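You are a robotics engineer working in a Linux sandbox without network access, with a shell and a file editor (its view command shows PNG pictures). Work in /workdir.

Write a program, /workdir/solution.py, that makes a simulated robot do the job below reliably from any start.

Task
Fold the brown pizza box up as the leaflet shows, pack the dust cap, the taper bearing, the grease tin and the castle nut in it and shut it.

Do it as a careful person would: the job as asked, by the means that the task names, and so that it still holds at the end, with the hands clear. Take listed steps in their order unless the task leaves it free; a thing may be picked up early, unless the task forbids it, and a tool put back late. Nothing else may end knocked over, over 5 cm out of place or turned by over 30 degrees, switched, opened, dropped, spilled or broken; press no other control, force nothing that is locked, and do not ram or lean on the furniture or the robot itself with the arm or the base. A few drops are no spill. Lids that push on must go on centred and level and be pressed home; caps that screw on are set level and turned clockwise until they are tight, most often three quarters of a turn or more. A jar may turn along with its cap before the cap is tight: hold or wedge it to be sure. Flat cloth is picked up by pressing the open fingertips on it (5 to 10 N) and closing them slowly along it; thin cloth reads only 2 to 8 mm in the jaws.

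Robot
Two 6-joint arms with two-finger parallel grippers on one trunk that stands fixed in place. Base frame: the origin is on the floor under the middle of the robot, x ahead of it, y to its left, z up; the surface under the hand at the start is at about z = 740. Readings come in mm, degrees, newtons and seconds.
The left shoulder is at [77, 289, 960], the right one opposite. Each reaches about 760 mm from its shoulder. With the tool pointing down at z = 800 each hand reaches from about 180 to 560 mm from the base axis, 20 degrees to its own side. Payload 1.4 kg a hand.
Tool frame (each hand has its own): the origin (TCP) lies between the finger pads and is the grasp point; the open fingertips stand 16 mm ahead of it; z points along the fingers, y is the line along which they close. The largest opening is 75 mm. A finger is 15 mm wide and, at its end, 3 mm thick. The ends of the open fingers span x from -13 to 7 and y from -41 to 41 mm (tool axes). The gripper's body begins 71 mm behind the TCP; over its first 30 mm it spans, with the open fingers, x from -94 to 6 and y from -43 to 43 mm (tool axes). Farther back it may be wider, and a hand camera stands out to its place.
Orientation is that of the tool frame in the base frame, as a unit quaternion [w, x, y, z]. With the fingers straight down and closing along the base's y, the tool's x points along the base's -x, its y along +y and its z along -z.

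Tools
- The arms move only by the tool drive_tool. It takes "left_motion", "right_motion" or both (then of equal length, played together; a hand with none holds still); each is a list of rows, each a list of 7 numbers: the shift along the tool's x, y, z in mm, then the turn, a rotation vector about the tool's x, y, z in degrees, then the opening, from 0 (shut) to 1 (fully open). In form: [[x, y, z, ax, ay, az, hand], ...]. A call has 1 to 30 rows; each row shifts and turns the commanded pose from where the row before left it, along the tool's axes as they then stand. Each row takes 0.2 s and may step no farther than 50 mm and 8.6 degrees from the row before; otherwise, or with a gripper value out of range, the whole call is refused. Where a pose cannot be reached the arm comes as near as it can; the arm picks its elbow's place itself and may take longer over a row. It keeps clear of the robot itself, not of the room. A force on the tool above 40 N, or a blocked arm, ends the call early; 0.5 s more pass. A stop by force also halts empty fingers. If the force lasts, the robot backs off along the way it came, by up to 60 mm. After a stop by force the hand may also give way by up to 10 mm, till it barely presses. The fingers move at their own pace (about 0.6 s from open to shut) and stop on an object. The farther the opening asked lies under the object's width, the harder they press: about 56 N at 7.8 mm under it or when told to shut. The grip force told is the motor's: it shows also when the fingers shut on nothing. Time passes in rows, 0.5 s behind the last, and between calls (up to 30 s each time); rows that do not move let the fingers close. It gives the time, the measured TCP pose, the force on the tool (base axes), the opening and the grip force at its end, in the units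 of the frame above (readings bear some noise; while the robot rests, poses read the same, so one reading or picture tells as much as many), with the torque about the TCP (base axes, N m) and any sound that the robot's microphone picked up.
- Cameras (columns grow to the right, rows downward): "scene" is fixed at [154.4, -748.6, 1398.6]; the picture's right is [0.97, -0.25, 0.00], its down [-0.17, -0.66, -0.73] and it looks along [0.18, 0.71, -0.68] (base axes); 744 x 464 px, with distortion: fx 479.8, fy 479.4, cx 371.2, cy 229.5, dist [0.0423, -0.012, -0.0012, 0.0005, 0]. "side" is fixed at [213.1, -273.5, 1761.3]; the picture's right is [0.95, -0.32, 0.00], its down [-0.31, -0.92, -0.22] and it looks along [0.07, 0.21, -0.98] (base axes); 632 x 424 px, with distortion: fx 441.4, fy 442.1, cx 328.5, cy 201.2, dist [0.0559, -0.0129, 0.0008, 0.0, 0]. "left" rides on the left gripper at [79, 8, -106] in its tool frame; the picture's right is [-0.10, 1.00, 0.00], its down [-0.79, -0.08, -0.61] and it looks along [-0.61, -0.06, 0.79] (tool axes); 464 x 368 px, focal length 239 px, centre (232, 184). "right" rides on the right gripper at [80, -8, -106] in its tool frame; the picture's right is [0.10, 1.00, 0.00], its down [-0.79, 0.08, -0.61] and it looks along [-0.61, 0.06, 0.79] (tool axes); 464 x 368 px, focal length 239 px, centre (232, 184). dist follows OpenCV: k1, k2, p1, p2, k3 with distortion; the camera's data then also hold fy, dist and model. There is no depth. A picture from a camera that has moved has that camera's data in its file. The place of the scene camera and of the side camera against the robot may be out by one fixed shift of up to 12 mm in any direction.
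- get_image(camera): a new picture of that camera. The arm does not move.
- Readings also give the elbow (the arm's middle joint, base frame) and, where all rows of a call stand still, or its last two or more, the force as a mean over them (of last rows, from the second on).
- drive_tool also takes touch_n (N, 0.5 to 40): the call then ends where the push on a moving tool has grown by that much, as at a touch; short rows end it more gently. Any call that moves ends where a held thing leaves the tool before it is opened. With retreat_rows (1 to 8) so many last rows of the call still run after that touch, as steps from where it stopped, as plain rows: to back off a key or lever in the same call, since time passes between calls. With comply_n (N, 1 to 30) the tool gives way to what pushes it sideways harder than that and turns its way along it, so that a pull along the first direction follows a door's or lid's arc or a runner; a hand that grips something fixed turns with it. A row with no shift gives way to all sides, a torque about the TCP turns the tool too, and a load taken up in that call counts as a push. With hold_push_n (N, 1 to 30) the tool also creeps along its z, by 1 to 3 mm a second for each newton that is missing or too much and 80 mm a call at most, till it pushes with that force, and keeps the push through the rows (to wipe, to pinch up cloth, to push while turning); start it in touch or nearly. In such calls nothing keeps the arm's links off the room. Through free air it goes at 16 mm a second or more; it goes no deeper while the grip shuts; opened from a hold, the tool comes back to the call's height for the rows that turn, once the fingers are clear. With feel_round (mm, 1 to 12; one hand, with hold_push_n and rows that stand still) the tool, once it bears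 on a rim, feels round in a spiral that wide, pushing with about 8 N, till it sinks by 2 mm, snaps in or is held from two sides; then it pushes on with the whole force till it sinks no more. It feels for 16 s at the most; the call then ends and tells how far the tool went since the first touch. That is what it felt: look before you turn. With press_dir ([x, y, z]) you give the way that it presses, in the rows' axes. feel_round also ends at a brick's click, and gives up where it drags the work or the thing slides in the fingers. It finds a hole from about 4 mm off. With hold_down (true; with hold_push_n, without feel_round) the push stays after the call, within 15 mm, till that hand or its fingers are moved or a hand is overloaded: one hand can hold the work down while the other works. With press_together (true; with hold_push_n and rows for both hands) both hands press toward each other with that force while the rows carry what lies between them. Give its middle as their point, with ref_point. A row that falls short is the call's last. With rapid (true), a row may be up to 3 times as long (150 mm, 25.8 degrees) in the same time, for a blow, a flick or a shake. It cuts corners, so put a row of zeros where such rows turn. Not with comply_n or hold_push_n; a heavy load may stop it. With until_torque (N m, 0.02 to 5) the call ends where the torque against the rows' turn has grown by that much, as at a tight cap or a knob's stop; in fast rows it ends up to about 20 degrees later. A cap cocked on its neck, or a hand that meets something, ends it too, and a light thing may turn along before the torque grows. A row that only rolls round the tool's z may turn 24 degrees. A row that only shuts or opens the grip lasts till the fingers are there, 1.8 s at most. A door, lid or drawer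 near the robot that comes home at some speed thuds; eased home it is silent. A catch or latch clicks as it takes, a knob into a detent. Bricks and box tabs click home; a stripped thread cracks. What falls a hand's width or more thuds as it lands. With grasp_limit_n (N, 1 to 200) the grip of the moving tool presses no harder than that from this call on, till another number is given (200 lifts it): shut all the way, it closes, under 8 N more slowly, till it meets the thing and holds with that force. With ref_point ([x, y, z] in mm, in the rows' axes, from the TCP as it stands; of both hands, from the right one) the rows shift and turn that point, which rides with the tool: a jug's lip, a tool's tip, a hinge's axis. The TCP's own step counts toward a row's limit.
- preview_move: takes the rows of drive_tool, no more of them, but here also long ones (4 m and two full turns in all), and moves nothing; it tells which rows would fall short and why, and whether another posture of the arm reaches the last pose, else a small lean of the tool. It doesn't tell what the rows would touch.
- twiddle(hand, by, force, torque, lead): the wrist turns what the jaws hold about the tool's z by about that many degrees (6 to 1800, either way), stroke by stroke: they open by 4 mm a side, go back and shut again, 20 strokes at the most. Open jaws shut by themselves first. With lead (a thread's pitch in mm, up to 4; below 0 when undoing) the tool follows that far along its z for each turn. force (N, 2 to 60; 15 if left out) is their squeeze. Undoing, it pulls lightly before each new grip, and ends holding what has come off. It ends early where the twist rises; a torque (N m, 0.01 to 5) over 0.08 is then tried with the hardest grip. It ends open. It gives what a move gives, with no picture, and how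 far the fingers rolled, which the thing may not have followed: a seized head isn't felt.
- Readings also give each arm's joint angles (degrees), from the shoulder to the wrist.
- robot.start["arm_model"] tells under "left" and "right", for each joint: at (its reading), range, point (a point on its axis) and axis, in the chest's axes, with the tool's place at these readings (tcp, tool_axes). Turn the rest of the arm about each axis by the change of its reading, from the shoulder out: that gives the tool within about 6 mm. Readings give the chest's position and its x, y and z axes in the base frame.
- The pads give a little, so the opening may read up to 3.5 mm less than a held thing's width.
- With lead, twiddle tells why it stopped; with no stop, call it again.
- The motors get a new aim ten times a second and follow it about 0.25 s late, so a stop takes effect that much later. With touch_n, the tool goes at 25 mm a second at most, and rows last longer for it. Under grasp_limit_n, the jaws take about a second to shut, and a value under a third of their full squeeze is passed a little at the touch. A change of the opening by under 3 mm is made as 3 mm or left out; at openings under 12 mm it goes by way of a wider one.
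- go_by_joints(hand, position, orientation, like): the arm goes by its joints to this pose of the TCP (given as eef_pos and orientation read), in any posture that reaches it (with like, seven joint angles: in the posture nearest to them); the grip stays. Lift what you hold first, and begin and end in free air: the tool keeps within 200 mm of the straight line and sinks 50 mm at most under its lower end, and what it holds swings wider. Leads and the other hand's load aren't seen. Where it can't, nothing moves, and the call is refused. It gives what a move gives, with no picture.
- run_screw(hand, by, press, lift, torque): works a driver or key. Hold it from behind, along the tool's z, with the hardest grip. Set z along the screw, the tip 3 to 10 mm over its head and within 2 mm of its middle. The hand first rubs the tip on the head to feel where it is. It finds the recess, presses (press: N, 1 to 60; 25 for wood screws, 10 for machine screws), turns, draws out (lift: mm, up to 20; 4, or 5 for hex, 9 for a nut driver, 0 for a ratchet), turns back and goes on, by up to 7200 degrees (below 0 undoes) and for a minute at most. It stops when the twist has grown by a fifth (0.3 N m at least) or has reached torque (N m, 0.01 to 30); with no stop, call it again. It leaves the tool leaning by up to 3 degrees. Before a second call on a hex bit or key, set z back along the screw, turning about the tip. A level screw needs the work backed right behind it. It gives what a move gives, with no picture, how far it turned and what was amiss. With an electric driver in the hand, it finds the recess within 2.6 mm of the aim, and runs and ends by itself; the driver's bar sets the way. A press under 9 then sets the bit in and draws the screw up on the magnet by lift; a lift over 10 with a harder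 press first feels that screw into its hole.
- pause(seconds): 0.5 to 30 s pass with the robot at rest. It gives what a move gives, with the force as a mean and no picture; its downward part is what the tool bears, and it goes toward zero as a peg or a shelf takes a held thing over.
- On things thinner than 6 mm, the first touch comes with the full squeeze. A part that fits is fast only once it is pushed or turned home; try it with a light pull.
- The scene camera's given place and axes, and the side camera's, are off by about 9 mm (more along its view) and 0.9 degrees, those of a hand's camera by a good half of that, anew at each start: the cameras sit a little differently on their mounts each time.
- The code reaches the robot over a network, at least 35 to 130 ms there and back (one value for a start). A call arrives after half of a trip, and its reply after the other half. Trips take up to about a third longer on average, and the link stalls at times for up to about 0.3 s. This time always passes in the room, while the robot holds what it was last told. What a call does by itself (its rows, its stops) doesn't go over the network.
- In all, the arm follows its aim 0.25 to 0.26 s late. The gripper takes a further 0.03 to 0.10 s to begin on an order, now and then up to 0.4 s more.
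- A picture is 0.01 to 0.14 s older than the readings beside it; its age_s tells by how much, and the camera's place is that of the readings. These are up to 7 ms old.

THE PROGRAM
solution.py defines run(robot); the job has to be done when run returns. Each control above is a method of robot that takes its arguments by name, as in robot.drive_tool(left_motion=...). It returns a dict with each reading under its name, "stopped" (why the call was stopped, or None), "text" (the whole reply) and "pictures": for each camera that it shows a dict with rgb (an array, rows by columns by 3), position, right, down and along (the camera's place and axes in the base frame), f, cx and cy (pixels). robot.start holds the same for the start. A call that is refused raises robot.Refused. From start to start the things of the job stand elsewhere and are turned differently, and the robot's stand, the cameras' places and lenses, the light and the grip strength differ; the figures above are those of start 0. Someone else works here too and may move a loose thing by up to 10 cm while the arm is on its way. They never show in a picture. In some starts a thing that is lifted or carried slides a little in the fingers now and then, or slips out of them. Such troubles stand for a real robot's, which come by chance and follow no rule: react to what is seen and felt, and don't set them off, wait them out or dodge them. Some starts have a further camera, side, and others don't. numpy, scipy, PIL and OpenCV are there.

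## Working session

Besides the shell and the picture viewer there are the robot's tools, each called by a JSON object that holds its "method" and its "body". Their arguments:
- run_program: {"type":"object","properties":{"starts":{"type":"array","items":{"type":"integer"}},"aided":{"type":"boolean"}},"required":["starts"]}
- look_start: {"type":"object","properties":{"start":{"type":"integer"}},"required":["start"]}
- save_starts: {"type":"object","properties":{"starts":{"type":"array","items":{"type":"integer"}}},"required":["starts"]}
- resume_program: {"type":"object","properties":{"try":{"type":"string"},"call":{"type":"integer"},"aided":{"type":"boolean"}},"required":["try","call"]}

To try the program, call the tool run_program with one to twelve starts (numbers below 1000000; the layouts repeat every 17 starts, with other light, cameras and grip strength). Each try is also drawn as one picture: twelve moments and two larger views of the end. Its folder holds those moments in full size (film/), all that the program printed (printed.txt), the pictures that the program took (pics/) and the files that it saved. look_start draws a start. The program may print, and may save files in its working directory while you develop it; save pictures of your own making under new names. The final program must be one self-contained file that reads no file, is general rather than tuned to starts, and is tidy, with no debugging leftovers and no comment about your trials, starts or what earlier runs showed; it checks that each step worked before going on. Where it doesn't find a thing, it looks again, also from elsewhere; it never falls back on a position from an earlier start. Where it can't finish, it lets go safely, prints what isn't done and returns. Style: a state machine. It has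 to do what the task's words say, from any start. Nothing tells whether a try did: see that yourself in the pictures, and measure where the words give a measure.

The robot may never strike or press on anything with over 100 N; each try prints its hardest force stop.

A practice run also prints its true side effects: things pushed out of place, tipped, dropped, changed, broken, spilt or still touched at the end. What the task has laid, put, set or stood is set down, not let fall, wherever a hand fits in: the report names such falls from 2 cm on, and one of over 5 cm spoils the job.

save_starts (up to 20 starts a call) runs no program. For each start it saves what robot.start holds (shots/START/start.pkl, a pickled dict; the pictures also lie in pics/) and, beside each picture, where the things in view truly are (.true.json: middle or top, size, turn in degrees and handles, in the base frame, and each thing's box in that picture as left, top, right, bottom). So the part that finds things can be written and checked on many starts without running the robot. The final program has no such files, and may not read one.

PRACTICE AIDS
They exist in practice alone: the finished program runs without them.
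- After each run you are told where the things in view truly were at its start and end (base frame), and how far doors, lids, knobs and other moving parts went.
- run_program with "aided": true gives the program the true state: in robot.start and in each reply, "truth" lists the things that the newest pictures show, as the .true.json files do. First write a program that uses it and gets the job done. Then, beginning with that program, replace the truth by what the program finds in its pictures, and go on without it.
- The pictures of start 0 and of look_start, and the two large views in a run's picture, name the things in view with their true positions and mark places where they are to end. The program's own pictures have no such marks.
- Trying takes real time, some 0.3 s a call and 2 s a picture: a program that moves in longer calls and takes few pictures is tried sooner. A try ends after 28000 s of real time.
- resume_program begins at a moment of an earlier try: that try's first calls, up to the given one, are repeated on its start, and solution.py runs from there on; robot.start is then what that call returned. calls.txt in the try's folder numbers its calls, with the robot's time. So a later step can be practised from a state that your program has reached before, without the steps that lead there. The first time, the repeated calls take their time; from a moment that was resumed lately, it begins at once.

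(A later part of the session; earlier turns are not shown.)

```bash
cd /workdir; sed -n 1,300p w/job.py
```

```text
from room import *

# ---------------------------------------------------------------- handwork

FRONTWARD, REARWARD, NEARWARD = (0, -1, 0), (0, 1, 0), (-1, 0, 0)
SIDES = {"near": -1, "far": 1}
WALL = 51.0
FLEX = 0.5  # mm by which the readings run ahead of the fingertips for each newton asked for
SIDE_MOMENT = 215.0  # N mm that it takes to fold a side
SET_SHARE, SET_FROM = 0.64, 15.0  # a crease keeps this share of what it was bent beyond this angle


def toe(turn):
    """How far the lowest corner of a fingertip lies below its middle."""
    return 5.5 * abs(turn[2, 0])


def settled(peak):
    """The angle to which a crease springs back."""
    return max(0.0, min(SET_SHARE * (peak - SET_FROM), 0.58 * peak))


def hinge_of_lid(back):
    return vec(89, 1.5) + WALL * slope(back)


class Hands(Worker):
    """The single pieces of work. Each begins and ends with the hands free, unless it says otherwise."""

    BEARING = 8.0  # N of upward load from which the fingers count as bearing on something

    def __init__(self, robot):
        super().__init__(robot)
        self.pinned = None  # the arm that holds the blank down, and where its fingertips landed
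        self.source, self.spare_height = None, 0.0  # the grip in which the held part was taken, and how far above it

    # ---- holding the blank down
    def bear(self, arm, way, push):
        """Press down at a waypoint until the arm reads about this push. Gives how much more had to be asked for."""
        more = 0.0
        for _ in range(4):
            self.go(arm, *[way.but(force=-(push + more) * UP)] * 2)
            self.trace(arm, "bear", push + more)
            if arm.load[2] > push - 4:
                break
            more += min(7.0, push - 1 - arm.load[2])
        return -arm.aim.force[2] - push

    def pin(self, arm, way, push):
        way = way.but(UP * toe(way.turn))
        self.travel(arm, way.but(UP * 12))
        self.go(arm, way, way.but(force=-5 * UP), way.but(force=-5 * UP), mm=5)
        self.expect(arm.now.tip[2] - way.tip[2] < 12, "the holding fingers have not landed on the card")
        self.bear(arm, way.but(tip=arm.now.tip), push)
        self.pinned = arm, arm.now.tip

    def lift_off(self, arm, height):
        free = arm.aim.but(tip=arm.now.tip, force=NO_FORCE)
        return [free, free.but(UP * 15), free.but(UP * height, pace=30)]

    def unpin(self, height=70):
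        arm, _ = self.pinned
        self.go(arm, *self.lift_off(arm, height), mm=8)

    def dwell(self):
        """Give a bent crease time to take its set."""
        self.body.take(self.robot.pause(seconds=4))

    def drift(self):
        """How far the blank has slid since it was pinned."""
        arm, tip = self.pinned
        return (arm.now.tip - tip - FLEX * arm.aim.force) * LEVEL

    def braced(self, arm, ways):
        """Follow waypoints relative to the pinned blank, with the holding hand taking up the push."""
        holder, _ = self.pinned
        path = [way.but(self.drift(), pace=way.pace) for way in ways]
        brace = [holder.aim.but(force=holder.aim.force * UP - 0.6 * way.force * LEVEL) for way in ways]
        self.body.move({arm: path, holder: brace}, mm=10)

    def ease_back(self, arm, ways):
        """Go back along waypoints while the force dies away."""
        holder, force = self.pinned[0], arm.aim.force
        shares = np.linspace(1, 0, len(ways) + 1)[1:] ** 2
        self.body.move({arm: [way.but(self.drift(), force=force * share) for way, share in zip(ways, shares)],
                        holder: [holder.aim.but(force=holder.aim.force * vec(share, share, 1)) for share in shares]}, mm=12)

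    def drag(self, goal):
        """Slide the blank under the shut fingers of both hands until it lies like goal."""
        boxes = [self.box.towards(goal, share) for share in np.linspace(0, 1, 5)]
        cloud = self.box.cloud()
        around, standing = self.obstacles(box=False), cKDTree(np.vstack([cloud[cloud[:, 2] > TABLE + 12], self.wall[:1]]))

        def track(spot, heading, lean):
            turn = self.leaning(heading, lean)
            return [Way(box.point(vec(*spot, CARD)), rotation(UP * (box.yaw - self.box.yaw)) @ turn, 0) for box in boxes]

        def best_track(arm, end, places):
            def merit(choice):
                ways = track(*choice)
                return (min(3 * arm.leeway([ways[0].but(UP * 70), *ways]), self.gap(arm, ways, around),
                            self.gap(arm, ways[:1], standing), 25) - choice[2] / 10 - abs(choice[0][0]) / 50)

            return track(*max((((u, v), (-toward, end, 0), lean) for u in (0, -45, 45) for v in places
                               for toward in (0, 1, 3) for lean in (0, 25)), key=merit))

        self.park()
        started = self.box.angles["front"] > 4
        tracks = {self.front: best_track(self.front, -1, (-15,) if started else (-115, -165)),
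                  self.rear: best_track(self.rear, 1, (260,) if started else (180, 250))}
        self.worked()
        for arm, ways in tracks.items():
            self.pin(arm, ways[0], 11)
            taut = self.box.direction(FRONTWARD if arm is self.front else REARWARD)
            tracks[arm] = [way.but(arm.now.tip - ways[0].tip, force=arm.aim.force + taut) for way in ways[1:]]
        self.box = boxes[-1]
        self.body.move(tracks, mm=12, degrees=3)
        for _ in range(6):
            if all(norm((arm.aim.tip - arm.now.tip)[:2]) < 4 for arm in tracks):
                break
            self.body.move({arm: [arm.aim.but(force=arm.aim.force + self.body.correction(arm))] for arm in tracks})
        for arm in tracks:
            self.trace(arm, f"drag{arm.aim.force.round()}", norm((arm.aim.tip - arm.now.tip)[:2]))
        self.body.move({arm: self.lift_off(arm, 70) for arm in tracks}, mm=8)

    # ---- the sides
    def prise(self, roll=21):
        """Straddle the near crease, pinch the flap's edge against the fingertip on the blank, and roll it up."""
        arm, crease = self.front, self.at(-84, -55)
        outward, side = self.box.direction(NEARWARD), self.box.direction(FRONTWARD)

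        def way(inset, height, tilt, span, push=0.0, grip=None):
            tip = crease - inset * outward + height * UP + (outward * cos(tilt) + UP * sin(tilt)) * span / 2
            return Way(tip, axes(outward * sin(tilt) - UP * cos(tilt), side), span if grip is None else grip, -push * UP)

        def edge(angle, tilt, inset):
            """The flap's edge as seen from the inner fingertip: along the jaws, and up the fingers."""
            far, high = inset + WALL * cos(angle) + CARD / 2 * sin(angle), WALL * sin(angle) - CARD / 2 * (1 + cos(angle))
            return far * cos(tilt) + high * sin(tilt), high * cos(tilt) - far * sin(tilt)

        def inset_now():
            now = arm.now
            return (crease - now.tip + now.turn[:, 1] * np.sign(now.turn[:, 1] @ outward) * now.grip / 2) @ outward

        inset, tilt, angle = 20.0, -2.5, 0.0
        span = edge(angle, tilt, inset)[0]
        wide = min(OPEN, span + 3)
        self.travel(arm, way(inset, 14, tilt, wide))
        self.worked({"near": 7})
        self.go(arm, way(inset, 8, tilt, wide), way(inset, CARD, tilt, wide), *[way(inset, CARD, tilt, wide, 6)] * 2, mm=10)
        push = 22 + self.bear(arm, way(inset, CARD, tilt, wide), 22)
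        self.go(arm, *[way(inset, CARD, tilt, span, push, 0)] * 4, grasp_limit_n=15)
        self.trace(arm, f"closed{arm.squeeze:.0f}", inset_now())
        inset = inset_now()
        depth, path = edge(angle, tilt, inset)[1], []
        for tilt in np.arange(tilt + 3, roll + 1, 3):
            while edge(angle, tilt, inset)[1] < depth:
                angle += 0.25
            path.append(way(inset, CARD, tilt, edge(angle, tilt, inset)[0], push + 4, 0))
        self.go(arm, *path)
        self.trace(arm, f"rolled{arm.squeeze:.0f}", inset_now())
        inset, wide = inset_now() + 2, min(OPEN, arm.width + 14)
        arm.aim = arm.aim.but(grip=wide)
        self.go(arm, *[way(inset, 4, tilt, wide)] * 3, way(inset, WALL * sin(angle) + 20, tilt / 2, wide), mm=20)

    def bend(self, name, peak, tilt=7):
        """Push the pad of the outer finger against a side's edge and carry the side over until it is bent to peak."""
        arm, s, angle = self.front, SIDES[name], self.box.angles[name]
        outward, crease = self.box.direction((s, 0, 0)), self.at(84 * s, -20, CARD / 2)
        turn = self.leaning(FRONTWARD, 39, (s, 0, 0), tilt)
        across = turn[:, 1] * np.sign(turn[:, 1] @ outward)
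        along = lambda a: outward * cos(a) + UP * sin(a)
        room = WALL * sin(angle) + CARD / 2
        first_depth, preload = min(12.0, room), np.interp(angle, (10, 25, 55), (10, 7, 0))

        def corner(a, back=0.0):
            """The lowest corner of the outer fingertip, from the crease."""
            face, depth = max(a, 90 - tilt), np.interp(a, (60, 95), (first_depth, 11))
            return WALL * along(a) - depth * along(face) + (CARD / 2 * sin(a) + back) * along(face - 90)

        def way(a, back=0.0):
            grip = np.interp(a, (60, 110), (OPEN, 36))
            moment = SIDE_MOMENT * min(1.0, (a - angle) / (SET_FROM + angle / SET_SHARE - angle))
            lift = 1.2 * moment / norm(corner(a)) + np.interp(a, (125, 145), (0, 13))
            force = lift * along(a + 90) - np.interp(a, (50, 80), (preload, 0)) * along(a)
            return Way(crease + corner(a, back) + UP * toe(turn) - across * grip / 2, turn, grip,
                       NO_FORCE if back else force, 2.5 if a < 45 else 7)

        self.travel(arm, Way(self.at(100 * s, -40, 85), self.leaning(FRONTWARD, 39), OPEN))
        self.pin(self.rear, Way(self.at(-10 * s, 45, CARD), self.leaning(REARWARD, 39), 70), 24)
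        self.travel(arm, way(angle, 6).but(UP * 5))
        self.worked({name: settled(peak), f"{name} front ear": -20, f"{name} back ear": -20})
        self.go(arm, way(angle, 6).but(pace=2))
        self.braced(arm, [way(angle).but(force=way(angle).force * share - 3 * UP * (room < 10)) for share in (0.3, 0.6, 1, 1)])
        offset = (arm.now.tip - self.drift() - way(angle).tip) * (preload > 3)
        reached = angle if offset @ outward < -22 else self.follow(arm, way, angle, peak, offset)
        self.dwell()
        self.trace(arm, 'peak', reached)
        rest = max(SET_SHARE * (reached - SET_FROM), angle)
        if reached < 60:
            self.ease_back(arm, [way(reached, 10).but(UP * 10)] * 2)
        else:
            self.ease_back(arm, [way(a) for a in np.linspace(reached, rest - 10, 6)[1:]] + [way(rest - 10, 6).but(UP * 3)])
        self.go(arm, arm.aim.but(self.box.direction((0, -50, 50))))
        self.unpin()

    def follow(self, arm, way, start, peak, offset):
        """Drive the fingertips along way(angle) until they are measured at peak; gives the angle reached."""
        angles = np.arange(start - 10, peak + 20, 1.0)
        track = np.array([way(a).tip for a in angles])
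        arm.aim, reached = arm.aim.but(offset * LEVEL), start
        for _ in range(26):
            at = arm.now.tip - self.drift() - offset * np.interp(reached, (60, 130), (1, 0.7))
            nearest = np.linalg.norm(track - at, axis=1).argmin()
            stray = at - track[nearest]
            if norm(stray) > 16:
                break
            reached = angles[nearest]
            if reached > peak - 2.5:
                break
            step = min(peak - reached, np.interp(reached, (10, 60, 115, 135), (7, 15, 15, 5)))
            shift = arm.aim.tip - self.drift() - track[nearest] - limited(0.5 * stray, 3) * (reached > 60)
            self.braced(arm, [way(a).but(limited(shift, 25), pace=way(a).pace) for a in (reached + step / 2, reached + step)])
        return reached

    def heave(self, arm, hold, pivot, outward, peak, share):
        """Take a standing wall by its faces and tip the blank up about the crease of the pinned flap."""
        self.travel(arm, hold, clear=80)
        self.go(arm, *[hold.but(grip=0)] * 3, grasp_limit_n=25)
        self.expect(arm.width > 0.8, "the side is not in the jaws")
        hold, axis = arm.now.but(grip=0), np.cross(UP, self.box.direction(outward))

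        def way(a):
            tip = pivot + rotation(axis * a) @ (hold.tip - pivot)
            return Way(tip, rotation(axis * a * share) @ hold.turn, 0, 2 * sin(2 * a) * UP)

        while peak > 20 and not arm.reaches(way(peak)):
            peak -= 2
        self.go(arm, *[way(a) for a in np.linspace(0, peak, 13)[1:]])
        self.trace(arm, "heave", peak)
        rest = settled(peak) + 3
        self.go(arm, *[way(a) for a in np.linspace(peak, rest, 7)[1:]])
        self.unpin(45)
        self.go(arm, *[way(a) for a in np.linspace(rest, 0, 7)[1:]])
        free = way(0).but(grip=30)
        self.go(arm, free, free, free.but(UP * 45))

    def start_far_side(self):
        near = self.box.angles["near"]
        hold = Way(self.at(-85.5 - 24 * cos(near), -50, 26), self.leaning(FRONTWARD, 43, NEARWARD, 90 - near), 30)
        self.pin(self.rear, Way(self.at(104, 30, CARD), self.leaning(REARWARD, 39), 0), 22)
        self.worked({"far": 20})
        self.heave(self.front, hold, self.at(85.5, 0, 1.5), (1, 0, 0), 46, 0.75)

    # ---- ears, wings and flap
    def twist(self, arm, frame, holds, start, peak, squeeze=30, run_up=36, clear=70):
        """Take a flap by its faces, turn it from start to peak, and leave it at its rest.

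        frame(angle, phase) gives a point on the crease, the crease's direction and the flap's. Each of the holds to
        choose from is: a distance along the crease, one along the flap, the fingers' lean, and the camera's side."""
        obstacles = self.obstacles(box=False)

        def way(a, hold, phase="held", grip=0.0):
            (point, crease, along), (shift, radius, lean, facing) = frame(a, phase), hold
            turn = axes(-crease * cos(lean) - along * sin(lean), facing * (along * cos(lean) - crease * sin(lean)))
            return Way(point + shift * crease + radius * along, turn, grip)

        def back(way):
            return way.but(-run_up * way.turn[:, 2])

        def merit(choice):
            hold, lead = choice
            ways = [way(a, hold) for a in np.linspace(start + lead, peak, 6)]
            margin = min(arm.leeway([back(ways[0])] + ways), self.gap(arm, ways, obstacles), 12)
            return margin - holds.index(hold) / 3 - lead / 10, margin

        hold, lead = choice = max(((hold, lead) for hold in holds for lead in (0, 12, 24)), key=merit)
        if merit(choice)[1] < 1:
            self.expect(peak - start > 110, f"the {arm.name} hand cannot turn that flap")
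            half = start + 85
            self.twist(arm, frame, holds, start, half, squeeze, run_up, clear)
            return self.twist(arm, frame, holds, settled(half), peak, squeeze, run_up, clear)
        first = way(start + lead, hold, "free", 44).but(tip=way(start, hold, "free").tip)
        self.travel(arm, back(first), clear)
        self.go(arm, first, mm=12)
        self.go(arm, first.but(grip=12), *[way(start + lead, hold)] * 4, grasp_limit_n=squeeze)
        self.trace(arm, f"grip{choice}", merit(choice)[1])
        self.expect(0.8 < arm.width < 6, "the flap is not in the jaws")
        self.go(arm, *[way(a, hold) for a in np.linspace(start + lead, peak, 19)[1:]])
        self.dwell()
        self.trace(arm, "peak", 0)
        self.expect(arm.width > 0.8, "the flap has slipped from the jaws")
        rest = settled(peak) + 2
        free = way(rest, hold, "bent", grip=20)
        self.go(arm, *[way(a, hold, "bent") for a in np.linspace(peak, rest, 9)[1:]], free, free, back(free))

    def turn_ears(self, end, names, peak):
        """Turn the named ears at one end (-1 is the front) while the other hand holds the other end down."""
        arm = self.front if end < 0 else self.rear
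        holds = [(30, 34 + 4 * facing, lean, facing) for lean in (0, 12, -12, 24, -24) for facing in (1, -1)]
```

```bash
cd /workdir; sed -n 300,640p w/job.py
```

```text
        holds = [(30, 34 + 4 * facing, lean, facing) for lean in (0, 12, -12, 24, -24) for facing in (1, -1)]
        self.pin(self.body.other(arm), Way(self.at(0, -125 * end, CARD), self.leaning((0, -end, 0), 39), 70), 18)
        for name in names:
            side, start = name.split()[0], self.box.angles[name]

            def frame(a, phase, s=SIDES[side], wall=self.box.angles[side]):
                tilt, u = (wall, 84) if phase == "free" else (90, 83)
                up, inward = vec(s * cos(tilt), 0, sin(tilt)), vec(-s * sin(tilt), 0, cos(tilt))
                return (self.at(s * u, 86 * end, 1.5), self.box.direction(up),
                        self.box.direction(vec(0, end, 0) * cos(a) + inward * sin(a)))

            self.worked({name: start})
            self.twist(arm, frame, holds, start, peak)
            self.worked({name: settled(peak), side: 90})
        self.unpin()

    def turn_wing(self, side, peak):
        """With the box held."""
        s, name, back, lid = SIDES[side], f"{side} wing", self.box.angles["back"], self.box.angles["lid"]
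        start = self.box.angles[name]

        def frame(a, phase):
            up, inward = vec(0, *slope(back + lid)), vec(0, *slope(back + lid + 90))
            return (self.at(79.5 * s, *hinge_of_lid(back)), self.box.direction(up),
                    self.box.direction(vec(s, 0, 0) * cos(a) + inward * sin(a)))

        self.worked({name: start, "back": back, "lid": lid})
        self.twist(self.rear, frame, [(129, 31, 16, -1), (130, 32, 8, -1), (127, 30, 26, -1), (126, 30, 32, 1)], start, peak,
                   45, 44, 22 + WALL * sin(back) + 212 * sin(back + lid))
        self.worked({name: settled(peak)})

    def turn_flap(self, peak):
        """With the box held. The lid is lowered meanwhile, so that the hand can turn far enough."""
        back, lid, start = (self.box.angles[name] for name in ("back", "lid", "flap"))
        low = {"back": min(back, 10), "lid": min(lid, 12)}

        def frame(a, phase):
            share = 1 if phase == "bent" else np.interp(a, (start + 10, peak), (0, 1))
            wall, whole = back + share * (low["back"] - back), back + lid + share * (sum(low.values()) - back - lid)
            return (self.at(0, *hinge_of_lid(wall) + 168 * slope(whole)), self.box.direction(NEARWARD),
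                    self.box.direction((0, *slope(whole + a))))

        self.worked({"flap": start, "back": back, "lid": lid})
        self.twist(self.rear, frame, [(-10, 20, lean, -1) for lean in (70, 60, 80, 50)], start, peak, 45, 48,
                   22 + WALL * sin(back) + 212 * sin(back + lid))
        self.worked({"flap": settled(peak), **low})

    # ---- the front
    def start_front(self):
        self.pin(self.front, Way(self.at(0, -124, CARD), self.leaning(FRONTWARD, 39), 0), 18)
        self.worked({"front": 16, "top": 0, "inner": 0})
        self.heave(self.rear, Way(self.at(-83, 30, 29), self.leaning(REARWARD, 35), 36), self.at(0, -89, 1.5), FRONTWARD, 42, 1.0)

    def roll_over(self):
        """Plough the front flaps up, then curl them over the ears between two fingertips and pinch them home."""
        arm, angles = self.front, self.box.angles
        wall, curl = angles["front"], angles["top"] + angles["inner"]
        heading = lambda a: vec(-cos(a), sin(a))

        def way(wall, curl, force=(0, 0)):
            face = wall + curl
            corner = vec(-89, 1.5) + WALL * heading(wall) + 7 * heading(wall + min(0.85 * curl, 100))
            inner = (corner + np.interp(face, (190, 235), (29, 39)) * heading(face)
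                     + np.interp(face, (60, 170), (4, 1.5)) * heading(face - 90))
            span = inner - (vec(-89, 1.5) + 38 * heading(wall) + 1.5 * heading(wall - 90))
            tilt = np.clip(np.degrees(np.arctan2(span[1], span[0])), 0, np.interp(face, (30, 90), (45, 50)))
            across = slope(tilt)
            if face < 50:
                inner = corner + 49 * heading(face) + 20 * slope(tilt - 90) - 5 * across
            grip = span @ across if face > 150 else np.interp(face, (60, 120), (0, 45))
            return Way(self.at(-8, *(inner - across * grip / 2)), self.held((0, *slope(tilt - 90)), NEARWARD), grip,
                       self.box.direction((0, *force)), 6)

        self.pin(self.rear, Way(self.at(0, 35, CARD), self.leaning(REARWARD, 39), 30), 22)
        behind = heading(wall + curl - 90) * 14 if wall + curl > 50 else (-32, 0)
        self.travel(arm, way(wall - 3, curl).but(self.box.direction((0, *behind))))
        self.worked({"front": 90, "top": 90, "inner": 90})
        stages = [[(12, 0), (25, 3, (1, 1)), (40, 10, (1, 1))], [(55, 22, (2, 1)), (70, 40, (3, 0))], [(85, 66, (3, -1))],
                  [(90, 90, (3, -2))], [(90, 115, (3, -2))], [(90, 135, (2, -2))], [(90, 155, (2, -1))]]
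        for stage in stages:
            steps = [way(step[0], max(curl, step[1]), *step[2:]) for step in stage if step[0] > min(wall - 6, 89)]
            if steps:
                self.braced(arm, steps)
                self.trace(arm, f"{(arm.now.tip - arm.aim.tip).round()}", 0)
        level = arm.now.tip * UP
        self.go(arm, *[way(90, a, (1, 2)).but(tip=way(90, a).tip * LEVEL + level, grip=0)
                       for a in (160, 170, 180, 180, 180, 180)], grasp_limit_n=40)
        self.trace(arm, "pinch", 0)
        self.rock()
        self.unpin()
        self.park(self.rear)

    def rock(self):
        """With the front wall pinched, tilt the jaws to and fro: that first frees the tabs where they jam on the
        floor, and once the wall is pinched flat, the inner jaw drags them down into their slots."""
        def way(tilt, grip=0.0, push=8.0):
            down, across = slope(-90 - tilt), slope(-tilt)
            tip = vec(-90.5, 52) + 36 * down + (5 + 18 * sin(tilt)) * across
            return Way(self.at(-8, *tip), self.held((0, *down), NEARWARD), grip, -push * UP)

        arm = self.front
        for more in (True, True, True, False):
            flat = arm.width < 12
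            self.trace(arm, "rock", 0)
            self.go(arm, *[way(tilt) for tilt in (0, 6, 12, 18, 24, 24, 24)], degrees=2)
            if flat or self.body.clicks >= 2 or not more:
                break
            self.go(arm, *[way(tilt, push=3) for tilt in (16, 8, 0, -6, -12, -12, 0, 0)], degrees=3)
        free = way(24, 44, 0)
        self.go(arm, free, free, free.but(UP * 50), way(0, 44, 0).but(self.box.direction((0, -25, 60))))

    def pinch_front(self):
        way = self.box_grip(self.box)
        self.travel(self.front, way.but(grip=44), clear=80)
        self.go(self.front, *[way] * 4, grasp_limit_n=40)
        self.expect(5 < self.front.width < 24, "the front wall is not in the jaws")

    def seat(self):
        """Press on the wall top until its tabs click into the floor."""
        way = Way(self.at(0, -80, 56), self.held(-UP, FRONTWARD), 60)
        self.travel(self.front, way.but(UP * 4))
        self.go(self.front, *[way.but(force=-push * UP) for push in (5, 10, 15, 20, 24, 28, 28, 28)])
        self.trace(self.front, "seat", 0)
        self.go(self.front, way, way.but(UP * 25))

    # ---- the back wall and the lid
    def box_grip(self, box):
        return Way(box.point(vec(-8, -85.7, 22)), axes(-UP, box.direction(NEARWARD)), 0)

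    def take_box(self):
        """Take the folded front wall by its faces, and keep hold of it."""
        if not self.front.holds:
            self.pinch_front()
            self.front.holds = "box"

    def release_box(self):
        arm = self.front
        if arm.holds:
            free, arm.holds = arm.aim.but(grip=36, force=NO_FORCE), None
            self.go(arm, free, free, free.but(UP * 60))

    def slew(self, goal, tilt=0.0):
        """Carry the held box until it lies like goal, and tip it about its front edge."""
        self.box = self.box.towards(goal, 1)
        self.worked()
        flat, pivot = self.box_grip(goal), self.at(0, -90.5)
        turn = rotation(np.cross(self.box.direction(REARWARD), UP) * tilt)
        self.go(self.front, Way(pivot + turn @ (flat.tip - pivot), turn @ flat.turn, 0, -2 * UP), mm=12, degrees=4)

    def lid_way(self, back, lid, reach, clear=0.0, rise=30.0):
        """Shut fingers against the lid's outside, reach mm from its crease, or clear mm behind that place."""
        angle = back + lid
        face = max(angle, rise + 10)
        tip = hinge_of_lid(back) + (reach + 22) * slope(angle) - 22 * slope(face) - 4 * slope(face + 90)
        return Way(self.at(0, *tip + vec(clear, 0)), self.held((0.27, *-slope(rise)), NEARWARD), 0, pace=14)

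    def lift_lid(self, back, lid, length, last):
        """From under its end carry the lid up, let it spring back, and push on close to its crease until the back
        wall stands and the lid is bent by last. Under load the fingers only ever slide outward: a push along the
        lid would fold the lid's crease instead of the back wall's."""
        rest, upright = max(56 - lid, 42), 90 - lid / 2
        ways = [self.lid_way(b, lid, length - np.interp(b, (back, upright), (24, 17))) for b in np.linspace(back, upright, 10)]
        ways += [self.lid_way(b, lid, length - 17, 10 * (b == rest)) for b in np.linspace(upright, rest, 5)[1:]]
        ways += [self.lid_way(rest, lid, 40, 10)]
        ways += [self.lid_way(b, lid, np.interp(b, (rest, 90), (40, 62)), rise=np.interp(b, (rest, 90), (30, 38)))
                 for b in np.linspace(rest, 90, 6)]
        ways += [self.lid_way(90, a, np.interp(a, (lid, 68), (62, 90)), rise=np.interp(a, (lid, 68), (38, 45))).but(pace=7)
                 for a in np.linspace(lid, last, 6)[1:]]
        self.go(self.rear, *ways)

    def get_under_lid(self, length):
        """Bring the fingers under the lid's end; a lid that lies flat is lifted by tipping the held box meanwhile.
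        Gives the angles of back wall and lid at which they then are."""
        back, lid = self.box.angles["back"] - 3, self.box.angles["lid"]
        flat = back + lid < 11 and self.front.holds
        if flat:
            back = 11 - lid
            self.slew(self.box, tilt=13)
        self.travel(self.rear, self.lid_way(back, lid, length - 24, 42), clear=WALL * sin(back) + length * sin(back + lid) + 70)
        self.go(self.rear, self.lid_way(back, lid, length - 24))
        if flat:
            self.slew(self.box)
        return back, lid

    def raise_lid(self, last):
        """With the box held. The lid's crease is bent too, so that the lid stays high enough for work on its wings."""
        back, lid = self.get_under_lid(212)
        rest = settled(last - 5)
        self.worked({"back": 39, "lid": rest, "flap": 0})
        self.lift_lid(back, lid, 212, last)
        self.dwell()
        self.trace(self.rear, "lid", 0)
        self.go(self.rear, *[self.lid_way(b, rest + a, 80) for b, a in ((90, 15), (78, 7), (62, 2), (46, 0))],
                self.lid_way(42, rest, 110, 20), self.lid_way(42, rest, 200, 40))

    # ---- the parts
    def part_grip(self, place, heading, lean):
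        """The fingertips on the floor about a part, leaning towards the camera's side, which lies at this heading."""
        side = vec(*slope(heading), 0)
        turn = axes(-UP - side * tan(lean), side)
        floor = CARD if self.box.contains(place) else 0.0
        return Way(place + UP * (floor + toe(turn)) - 6 * tan(lean) * side, turn, OPEN)

    def nearest_arm(self, place):
        return self.body.arms[bool(place[1] < 0)]

    def best_grip(self, arm, name, place, leans):
        """The most room that the hand can have about a part at this place, and its heading and lean for that."""
        cloud = self.obstacles(but=name).data
        obstacles, choices = cKDTree(cloud[cloud[:, 2] > TABLE + 8]), []
        to_shoulder = np.degrees(np.arctan2(*(arm.points[0] - place)[1::-1]))
        for lean in leans:
            for turned in range(-105, 106, 15) if lean == 0 else (-30, -15, 0, 15, 30):
                way = self.part_grip(place, to_shoulder + turned, lean)
                ways = [way, way.but(UP * 30), way.but(UP * 70)]
                room = min(arm.leeway(ways), self.gap(arm, ways, obstacles) + 4, 14)
                choices.append((room - abs(lean) / 8 - abs(turned) / 60, room, to_shoulder + turned, lean))
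        return max(choices)[1:]

    def locate(self, name):
        """Look at a part from close by; if it is not there, all over the table."""
        for views in (SURVEY, SECOND_SURVEY, SURVEY, ()):
            place = self.parts[name]
            arm = self.nearest_arm(place)
            sides = [rotation(UP * turned) @ unit((arm.points[0] - place) * LEVEL) for turned in (0, 45, -45, 85, -85)]
            self.park(self.body.other(arm))
            picture = self.view(arm, place, *[(place + far * side + UP * high, side)
                                              for far, high in ((70, 270), (130, 270), (200, 290), (270, 310)) for side in sides], aside=16)
            if self.sight_part(name, [picture], 170):
                if norm(self.parts[name] - place) < 30:
                    return
            else:
                self.sight_part(name, self.survey(views), 1400)
        raise Trouble(f"the {name} is not to be seen")

    def land(self, arm, way, heights):
        """Go down through these heights over a waypoint until the fingers bear; gives the height just before that."""
        for height in heights:
            self.go(arm, way.but(UP * height), mm=4)
            if arm.load[2] > self.BEARING:
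                return height + 1.5
        return height

    def pick(self, arm, name, leans, deeper):
        """Take a part and lift it a little. Gives the hand's lean."""
        room, heading, lean = self.best_grip(arm, name, self.parts[name], leans)
        self.expect(room > 0, f"there is no room to take the {name}")
        way = self.part_grip(self.parts[name], heading, lean)
        self.park(self.body.other(arm))
        self.travel(arm, way.but(UP * 22))
        self.spare_height = self.land(arm, way, (14, 6, 3, *np.arange(1, -deeper - 1.5, -2)))
        self.expect(self.spare_height < 8, f"a finger has come down on the {name}")
        way = way.but(UP * self.spare_height)
        self.go(arm, *[way.but(grip=0)] * 4, grasp_limit_n=35)
        self.trace(arm, f"pick{lean}", arm.now.tip[2] - TABLE)
        self.expect(20 < arm.width < 62, f"the {name} is not in the jaws")
        arm.holds, self.source = name, way.but(-UP * self.spare_height)
        self.go(arm, way.but(UP * 14, grip=0), mm=4)
        self.expect(20 < arm.width < 62, f"the {name} has slipped out")
        return lean

    def put(self, arm, way, clear):
        """Set the held part down."""
        name = arm.holds
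        try:
            self.travel(arm, way.but(UP * 12, grip=0), clear)
            way = way.but(UP * self.land(arm, way.but(grip=0), self.spare_height + vec(5, 1.5)))
        finally:
            self.parts[name] = (arm.now.tip - 6 * arm.now.turn[:, 2]) * LEVEL + TABLE * UP
        self.trace(arm, "put", arm.now.tip[2] - TABLE)
        self.expect(20 < arm.width < 62, f"the {name} has slipped out")
        free, arm.holds = way.but(grip=min(OPEN, arm.width + 10)), None
        self.go(arm, free, free, free, free.but(UP * 70))

    def carry(self, name, places, leans, clear, deeper):
        """Bring a part to the first of these places at which there is room for the hand."""
        arm = self.nearest_arm(self.parts[name])
        lean = self.pick(arm, name, leans, deeper)
        for place in places:
            room, heading, _ = self.best_grip(arm, name, place, [lean])
            if room > 2:
                self.trace(arm, f"to{self.box.local(place)[:2].round()}h{heading:.0f}", room)
                return self.put(arm, self.part_grip(place, heading, lean), clear)
        raise Trouble(f"there is no room to set the {name} down")

    # ---- shutting
    def close_lid(self):
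        """One hand brings the lid over; the other tucks the flap in while the first backs the box."""
        front, rear = self.front, self.rear
        flap = self.box.angles["flap"]

        def tuck(gape, bent, push=0.0, slack=0.0, down=0.0):
            """One fingertip on the lid, which gapes by this angle, and one on the flap."""
            along, drop = slope(180 - gape), slope(180 + bent - gape)
            crease = hinge_of_lid(90) + 168 * along
            upper = crease - 20 * along + 1.5 * slope(90 - gape)
            lower = crease + 23 * drop + 1.5 * slope(90 + bent - gape)
            across, grip = unit(upper - lower), norm(upper - lower) + slack
            return Way(self.at(-8, *(upper - across * grip / 2)), self.held((0, across[1], -across[0]), NEARWARD), grip,
                       self.box.direction((0, push, -down)), 5)

        def press(gape, lean, down):
            upper = vec(89, 54) + 148 * slope(180 - gape)
            return Way(self.at(-8, *(upper - slope(lean) * 15)), self.held((0, *slope(lean - 90)), NEARWARD), 30, -down * UP, 5)

        def stop(end, gap, push=0.0):
            return Way(self.at(-8 * (end < 0), end * (92.5 + gap), 28), self.held((0, -end, -1), NEARWARD), 0,
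                       self.box.direction((0, -end * push, 0)))

        self.travel(front, stop(-1, 12))
        self.go(front, stop(-1, 0), mm=5)
        back, lid = self.get_under_lid(168)
        self.worked({"back": 90, "lid": 90, "flap": 90})
        self.lift_lid(back, lid, 168, 70)
        self.trace(rear, f"lid{(rear.now.tip - rear.aim.tip).round()}", 0)
        self.go(front, stop(-1, 30), stop(-1, 35).but(UP * 95), tuck(22, flap, slack=8).but(UP * 14), tuck(22, flap))
        self.go(rear, rear.aim.but(self.box.direction((0, 20, 20))), stop(1, 22).but(UP * 60), stop(1, 22), stop(1, 0).but(pace=5))
        self.trace(front, "backed", 0)
        bents = np.linspace(flap, 110, 7)[1:]
        pushes = np.interp(bents, (flap, 110), (1, 7))
        self.body.move({front: [tuck(22, b, p) for b, p in zip(bents, pushes)], rear: [stop(1, 0, p) for p in pushes]})
        self.trace(front, "tuck", 0)
        self.go(front, *[tuck(g, 108, 7, down=d) for g, d in ((18, 0), (15, 1), (12, 2), (9, 3), (7, 3))])
        self.trace(front, "in", 0)
        self.body.move({front: [press(7, lean, 3) for lean in (40, 30, 20, 12)], rear: [stop(1, 0, 2)]})
        self.go(front, *[press(g, 12, d) for g, d in ((4, 4), (2, 6), (1, 8), (1, 9), (1, 9))])
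        self.dwell()
        self.trace(front, "down", 0)
        self.go(front, press(0, 12, 0), press(0, 12, 0).but(UP * 60))
        self.go(rear, stop(1, 25), stop(1, 25).but(UP * 70))

    def press_lid(self):
        way = Way(self.at(0, -58, 52.5), self.held(-UP, FRONTWARD), 50)
        self.travel(self.front, way.but(UP * 22), clear=90)
        self.worked({"back": 90, "lid": 90})
        self.go(self.front, *[way.but(force=-push * UP) for push in (1, 1)], mm=4)
        self.dwell()
        self.trace(self.front, "pressed", self.front.now.tip[2] - TABLE)
        self.go(self.front, way.but(UP * 10), way.but(UP * 50, pace=20), mm=4)

    def let_go(self):
```

```bash
cd /workdir; sed -n 640,870p w/job.py; cat solution.py
```

```text
    def let_go(self):
        """Set down what is held, open the jaws and draw both hands back and up."""
        for arm in self.body.arms:
            if arm.holds in PARTS and arm.width > 20:
                self.put(arm, self.source, 40)
        paths = {}
        for arm in self.body.arms:
            arm.holds, free = None, arm.now.but(grip=min(OPEN, arm.width + 18))
            arm.settle(free.grip)
            away = [free.but(UP * up - back * free.turn[:, 2]) for back, up in ((0, 0), (0, 2), (25, 6), (40, 25), (45, 55))]
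            paths[arm] = [free] + [way for way in away if free.tip[2] < TABLE + 200 and arm.reaches(way)]
        self.body.move(paths, mm=12)
        if self.box:
            self.worked()


# ------------------------------------------------------------ state machine

EARS = {-1: ("far front ear", "near front ear"), 1: ("far back ear", "near back ear")}
SLOTS = [(33, -31), (-33, -31), (33, 35), (-33, 35)]
LEANS = (0, 15, -15, 28, -25, 40)


class Job(Hands):
    """Each state looks, and either does one piece of work and stays, or finds its part done and names the next."""

    PATIENCE = 8
    STATES = {"finding": "find the things", "clearing": "clear a place for folding", "placing": "bring the blank within reach",
              "sides": "fold the sides up", "ears": "fold the ears in", "front_wall": "roll the front wall over",
              "back_wall": "fold the back wall up", "wings": "fold the wings in", "flap": "fold the flap in",
              "packing": "pack the parts", "shutting": "shut the lid"}

    def __init__(self, robot):
        super().__init__(robot)
        self.tries, self.packed = Counter(), set()
        self.setbacks = (Trouble, robot.Refused, ValueError, IndexError)  # the last two come of pictures that show nothing

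    def run(self, state="finding"):
        while state != "done":
            try:
                state = getattr(self, state)()
            except self.setbacks as trouble:
                print(f"{state}: {trouble}")
                self.tries["trouble", state] += 1
                self.recover()
                if self.tries["trouble", state] > self.PATIENCE or isinstance(trouble, Hopeless):
                    todo = list(self.STATES.values())[list(self.STATES).index(state):]
                    print("Not done: " + ", ".join(todo) + ".")
                    break
        else:
            print("The box is folded, packed and shut.")
        self.recover(self.park)

    def recover(self, how=None):
        for _ in range(3):
            try:
                return (how or self.let_go)()
            except self.setbacks as trouble:
                print(f"drawing back: {trouble}")
                how = self.let_go

    def attempt(self, what, most):
        """Counts a try at something, and gives the number of earlier ones."""
        self.tries[what] += 1
        if self.tries[what] > most:
            raise Hopeless(f"{most} tries at the {what} have failed")
        return self.tries[what] - 1

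    def home(self, least_x=376.0, yaw=0.0):
        """The pose in which the box is worked on."""
        flip = self.box.flip
        return Box(np.clip(self.edge + 75, least_x, 410), -59 * flip, yaw * flip, flip)

    def astray(self, goal, mm=14, degrees=5):
        return norm(self.box.centre - goal.centre) > mm or abs(self.box.yaw - goal.yaw) > degrees

    def square_up(self):
        """Look, and bring the box back to its working pose if it has strayed."""
        self.look()
        while self.astray(self.home()):
            self.attempt("box's place", 12)
            self.drag(self.home())
            self.look()

    def finding(self):
        self.attempt("search", 4)
        self.box, self.parts = self.find_blank(), {}
        self.calibrate(10, 35)
        self.find_parts()
        self.worked()
        return "clearing"

    def clearing(self):
        home = self.home()
        swept = [self.box.towards(home, share).cloud() for share in np.linspace(0, 1, 9)]
        needed = cKDTree(np.vstack([*swept, [home.point(p) for p in grid((-150, -290), (151, 401), 15, 0).reshape(-1, 3)]]))
        for name, place in self.parts.items():
            if needed.query(place)[0] < 45 or norm((place - self.nearest_arm(place).points[0])[:2]) > 470:
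                self.locate(name)
                arm, others = self.nearest_arm(self.parts[name]), cKDTree([self.parts[other] for other in PARTS if other != name])
                spots = grid((260, 300), (500, 600), 15, TABLE).reshape(-1, 3) * vec(1, arm.side, 1)
                spots = spots[(needed.query(spots)[0] > 60) & (others.query(spots)[0] > 95) & (self.not_table.query(spots)[0] > 60)]
                spots = sorted(spots, key=lambda spot: norm(spot[:2] - (360, 390 * arm.side)))
                self.carry(name, spots[:12], LEANS, 35, 1.5 * min(3, self.attempt(name, 6)))
                return "clearing"
        return "placing"

    def placing(self):
        self.square_up()
        self.calibrate(10, 15)
        return "sides"

    def sides(self):
        self.square_up()
        for name in SIDES:
            angle = self.box.angles[name]
            if angle > 90.5 - 1.5 * self.tries[f"{name} side"]:
                continue
            if angle > 4:
                self.bend(name, 160 + 3 * min(2, self.attempt(f"{name} side", 6)))
            else:
                self.attempt(f"{name} crease", 6)
                self.prise() if name == "near" else self.start_far_side()
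            return "sides"
        return "ears"

    def ears(self):
        self.square_up()
        for end, names in EARS.items():
            names = [name for name in names if self.box.angles[name] < 72]
            if names:
                self.attempt("ears", 8)
                self.turn_ears(end, names, 153)
                return "ears"
        return "front_wall"

    def front_wall(self):
        if self.body.clicks >= 2:
            self.locked = ("near", "far", "near front ear", "far front ear", "front", "top", "inner")
            self.box.angles.update(dict.fromkeys(self.locked, 90.0))
            self.doubts = {}
            return "back_wall"
        self.square_up()
        self.attempt("front wall", 8)
        wall, curl = self.box.angles["front"], self.box.angles["top"] + self.box.angles["inner"]
        if wall < 8:
            self.start_front()
            return "front_wall"
        if wall > 80 and curl > 128:
            self.worked({"front": 90, "top": 90, "inner": 90})
            self.pinch_front()
            self.rock()
        else:
            self.roll_over()
        self.seat()
        return "front_wall"

    def back_wall(self):
        self.look()
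        if self.box.angles["back"] + self.box.angles["lid"] > 50:
            return "wings"
        self.take_box()
        self.slew(self.home())
        self.raise_lid(45 + 6 * self.attempt("back wall", 4))
        self.slew(self.home(397, 28))
        return "back_wall"

    def hold_at(self, goal):
        """Look at the box, held in this pose."""
        if not self.front.holds or self.astray(goal):
            if not self.front.holds:
                self.look()
            self.take_box()
            self.slew(goal)
        self.look()

    def wings(self):
        self.hold_at(self.home(397, 28))
        for side in ("far", "near"):
            name = f"{side} wing"
            if self.box.angles[name] < 88 - 2 * self.tries[name]:
                self.turn_wing(side, 161 + 3 * min(2, self.attempt(name, 5)))
                return "wings"
        return "flap"

    def flap(self):
        self.hold_at(self.home(390, -3))
        if self.box.angles["flap"] < 45:
            self.attempt("flap", 4)
            self.turn_flap(112)
            return "flap"
        self.release_box()
        return "packing"

    def packing(self):
        self.look()
        for name in PARTS:
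            if name not in self.packed:
                earlier = self.attempt(f"packing of the {name}", 6)
                self.locate(name)
                end = np.sign(self.box.local(self.parts[name])[1])
                slots = [self.at(*slot) for slot in sorted(SLOTS, key=lambda slot: -slot[1] * end)]
                slots = [slot for slot in slots if all(norm(slot - self.parts[other]) > 52 for other in self.packed)]
                if earlier < 3 or not self.box.contains(self.parts[name], 30):
                    self.carry(name, slots, (0,) if earlier < 2 else LEANS, 70, 1.5 * min(3, earlier))
                self.packed.add(name)
                return "packing"
        self.worked()
        self.look()
        self.packed = {name for name, place in self.parts.items()
                       if max(filled(picture, self.box, place) for picture in self.pictures) > 0.25}
        return "shutting" if len(self.packed) == len(PARTS) else "packing"

    def shutting(self):
        self.look()
        shut = self.box.angles["back"] + self.box.angles["lid"]
        if shut > 173 and self.tries["last press"]:
            self.expect(self.box.angles["flap"] > 60, "the flap is not tucked in")
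            return "done"
        if shut > 168:
            self.attempt("last press", 3)
            self.press_lid()
        else:
            self.attempt("lid", 5)
            self.close_lid()
        return "shutting"


def run(robot):
    Job(robot).run()
import sys; sys.path.insert(0,'/workdir/w')
from dev import *
def run(robot): play(robot,verbose=('rock',))
```

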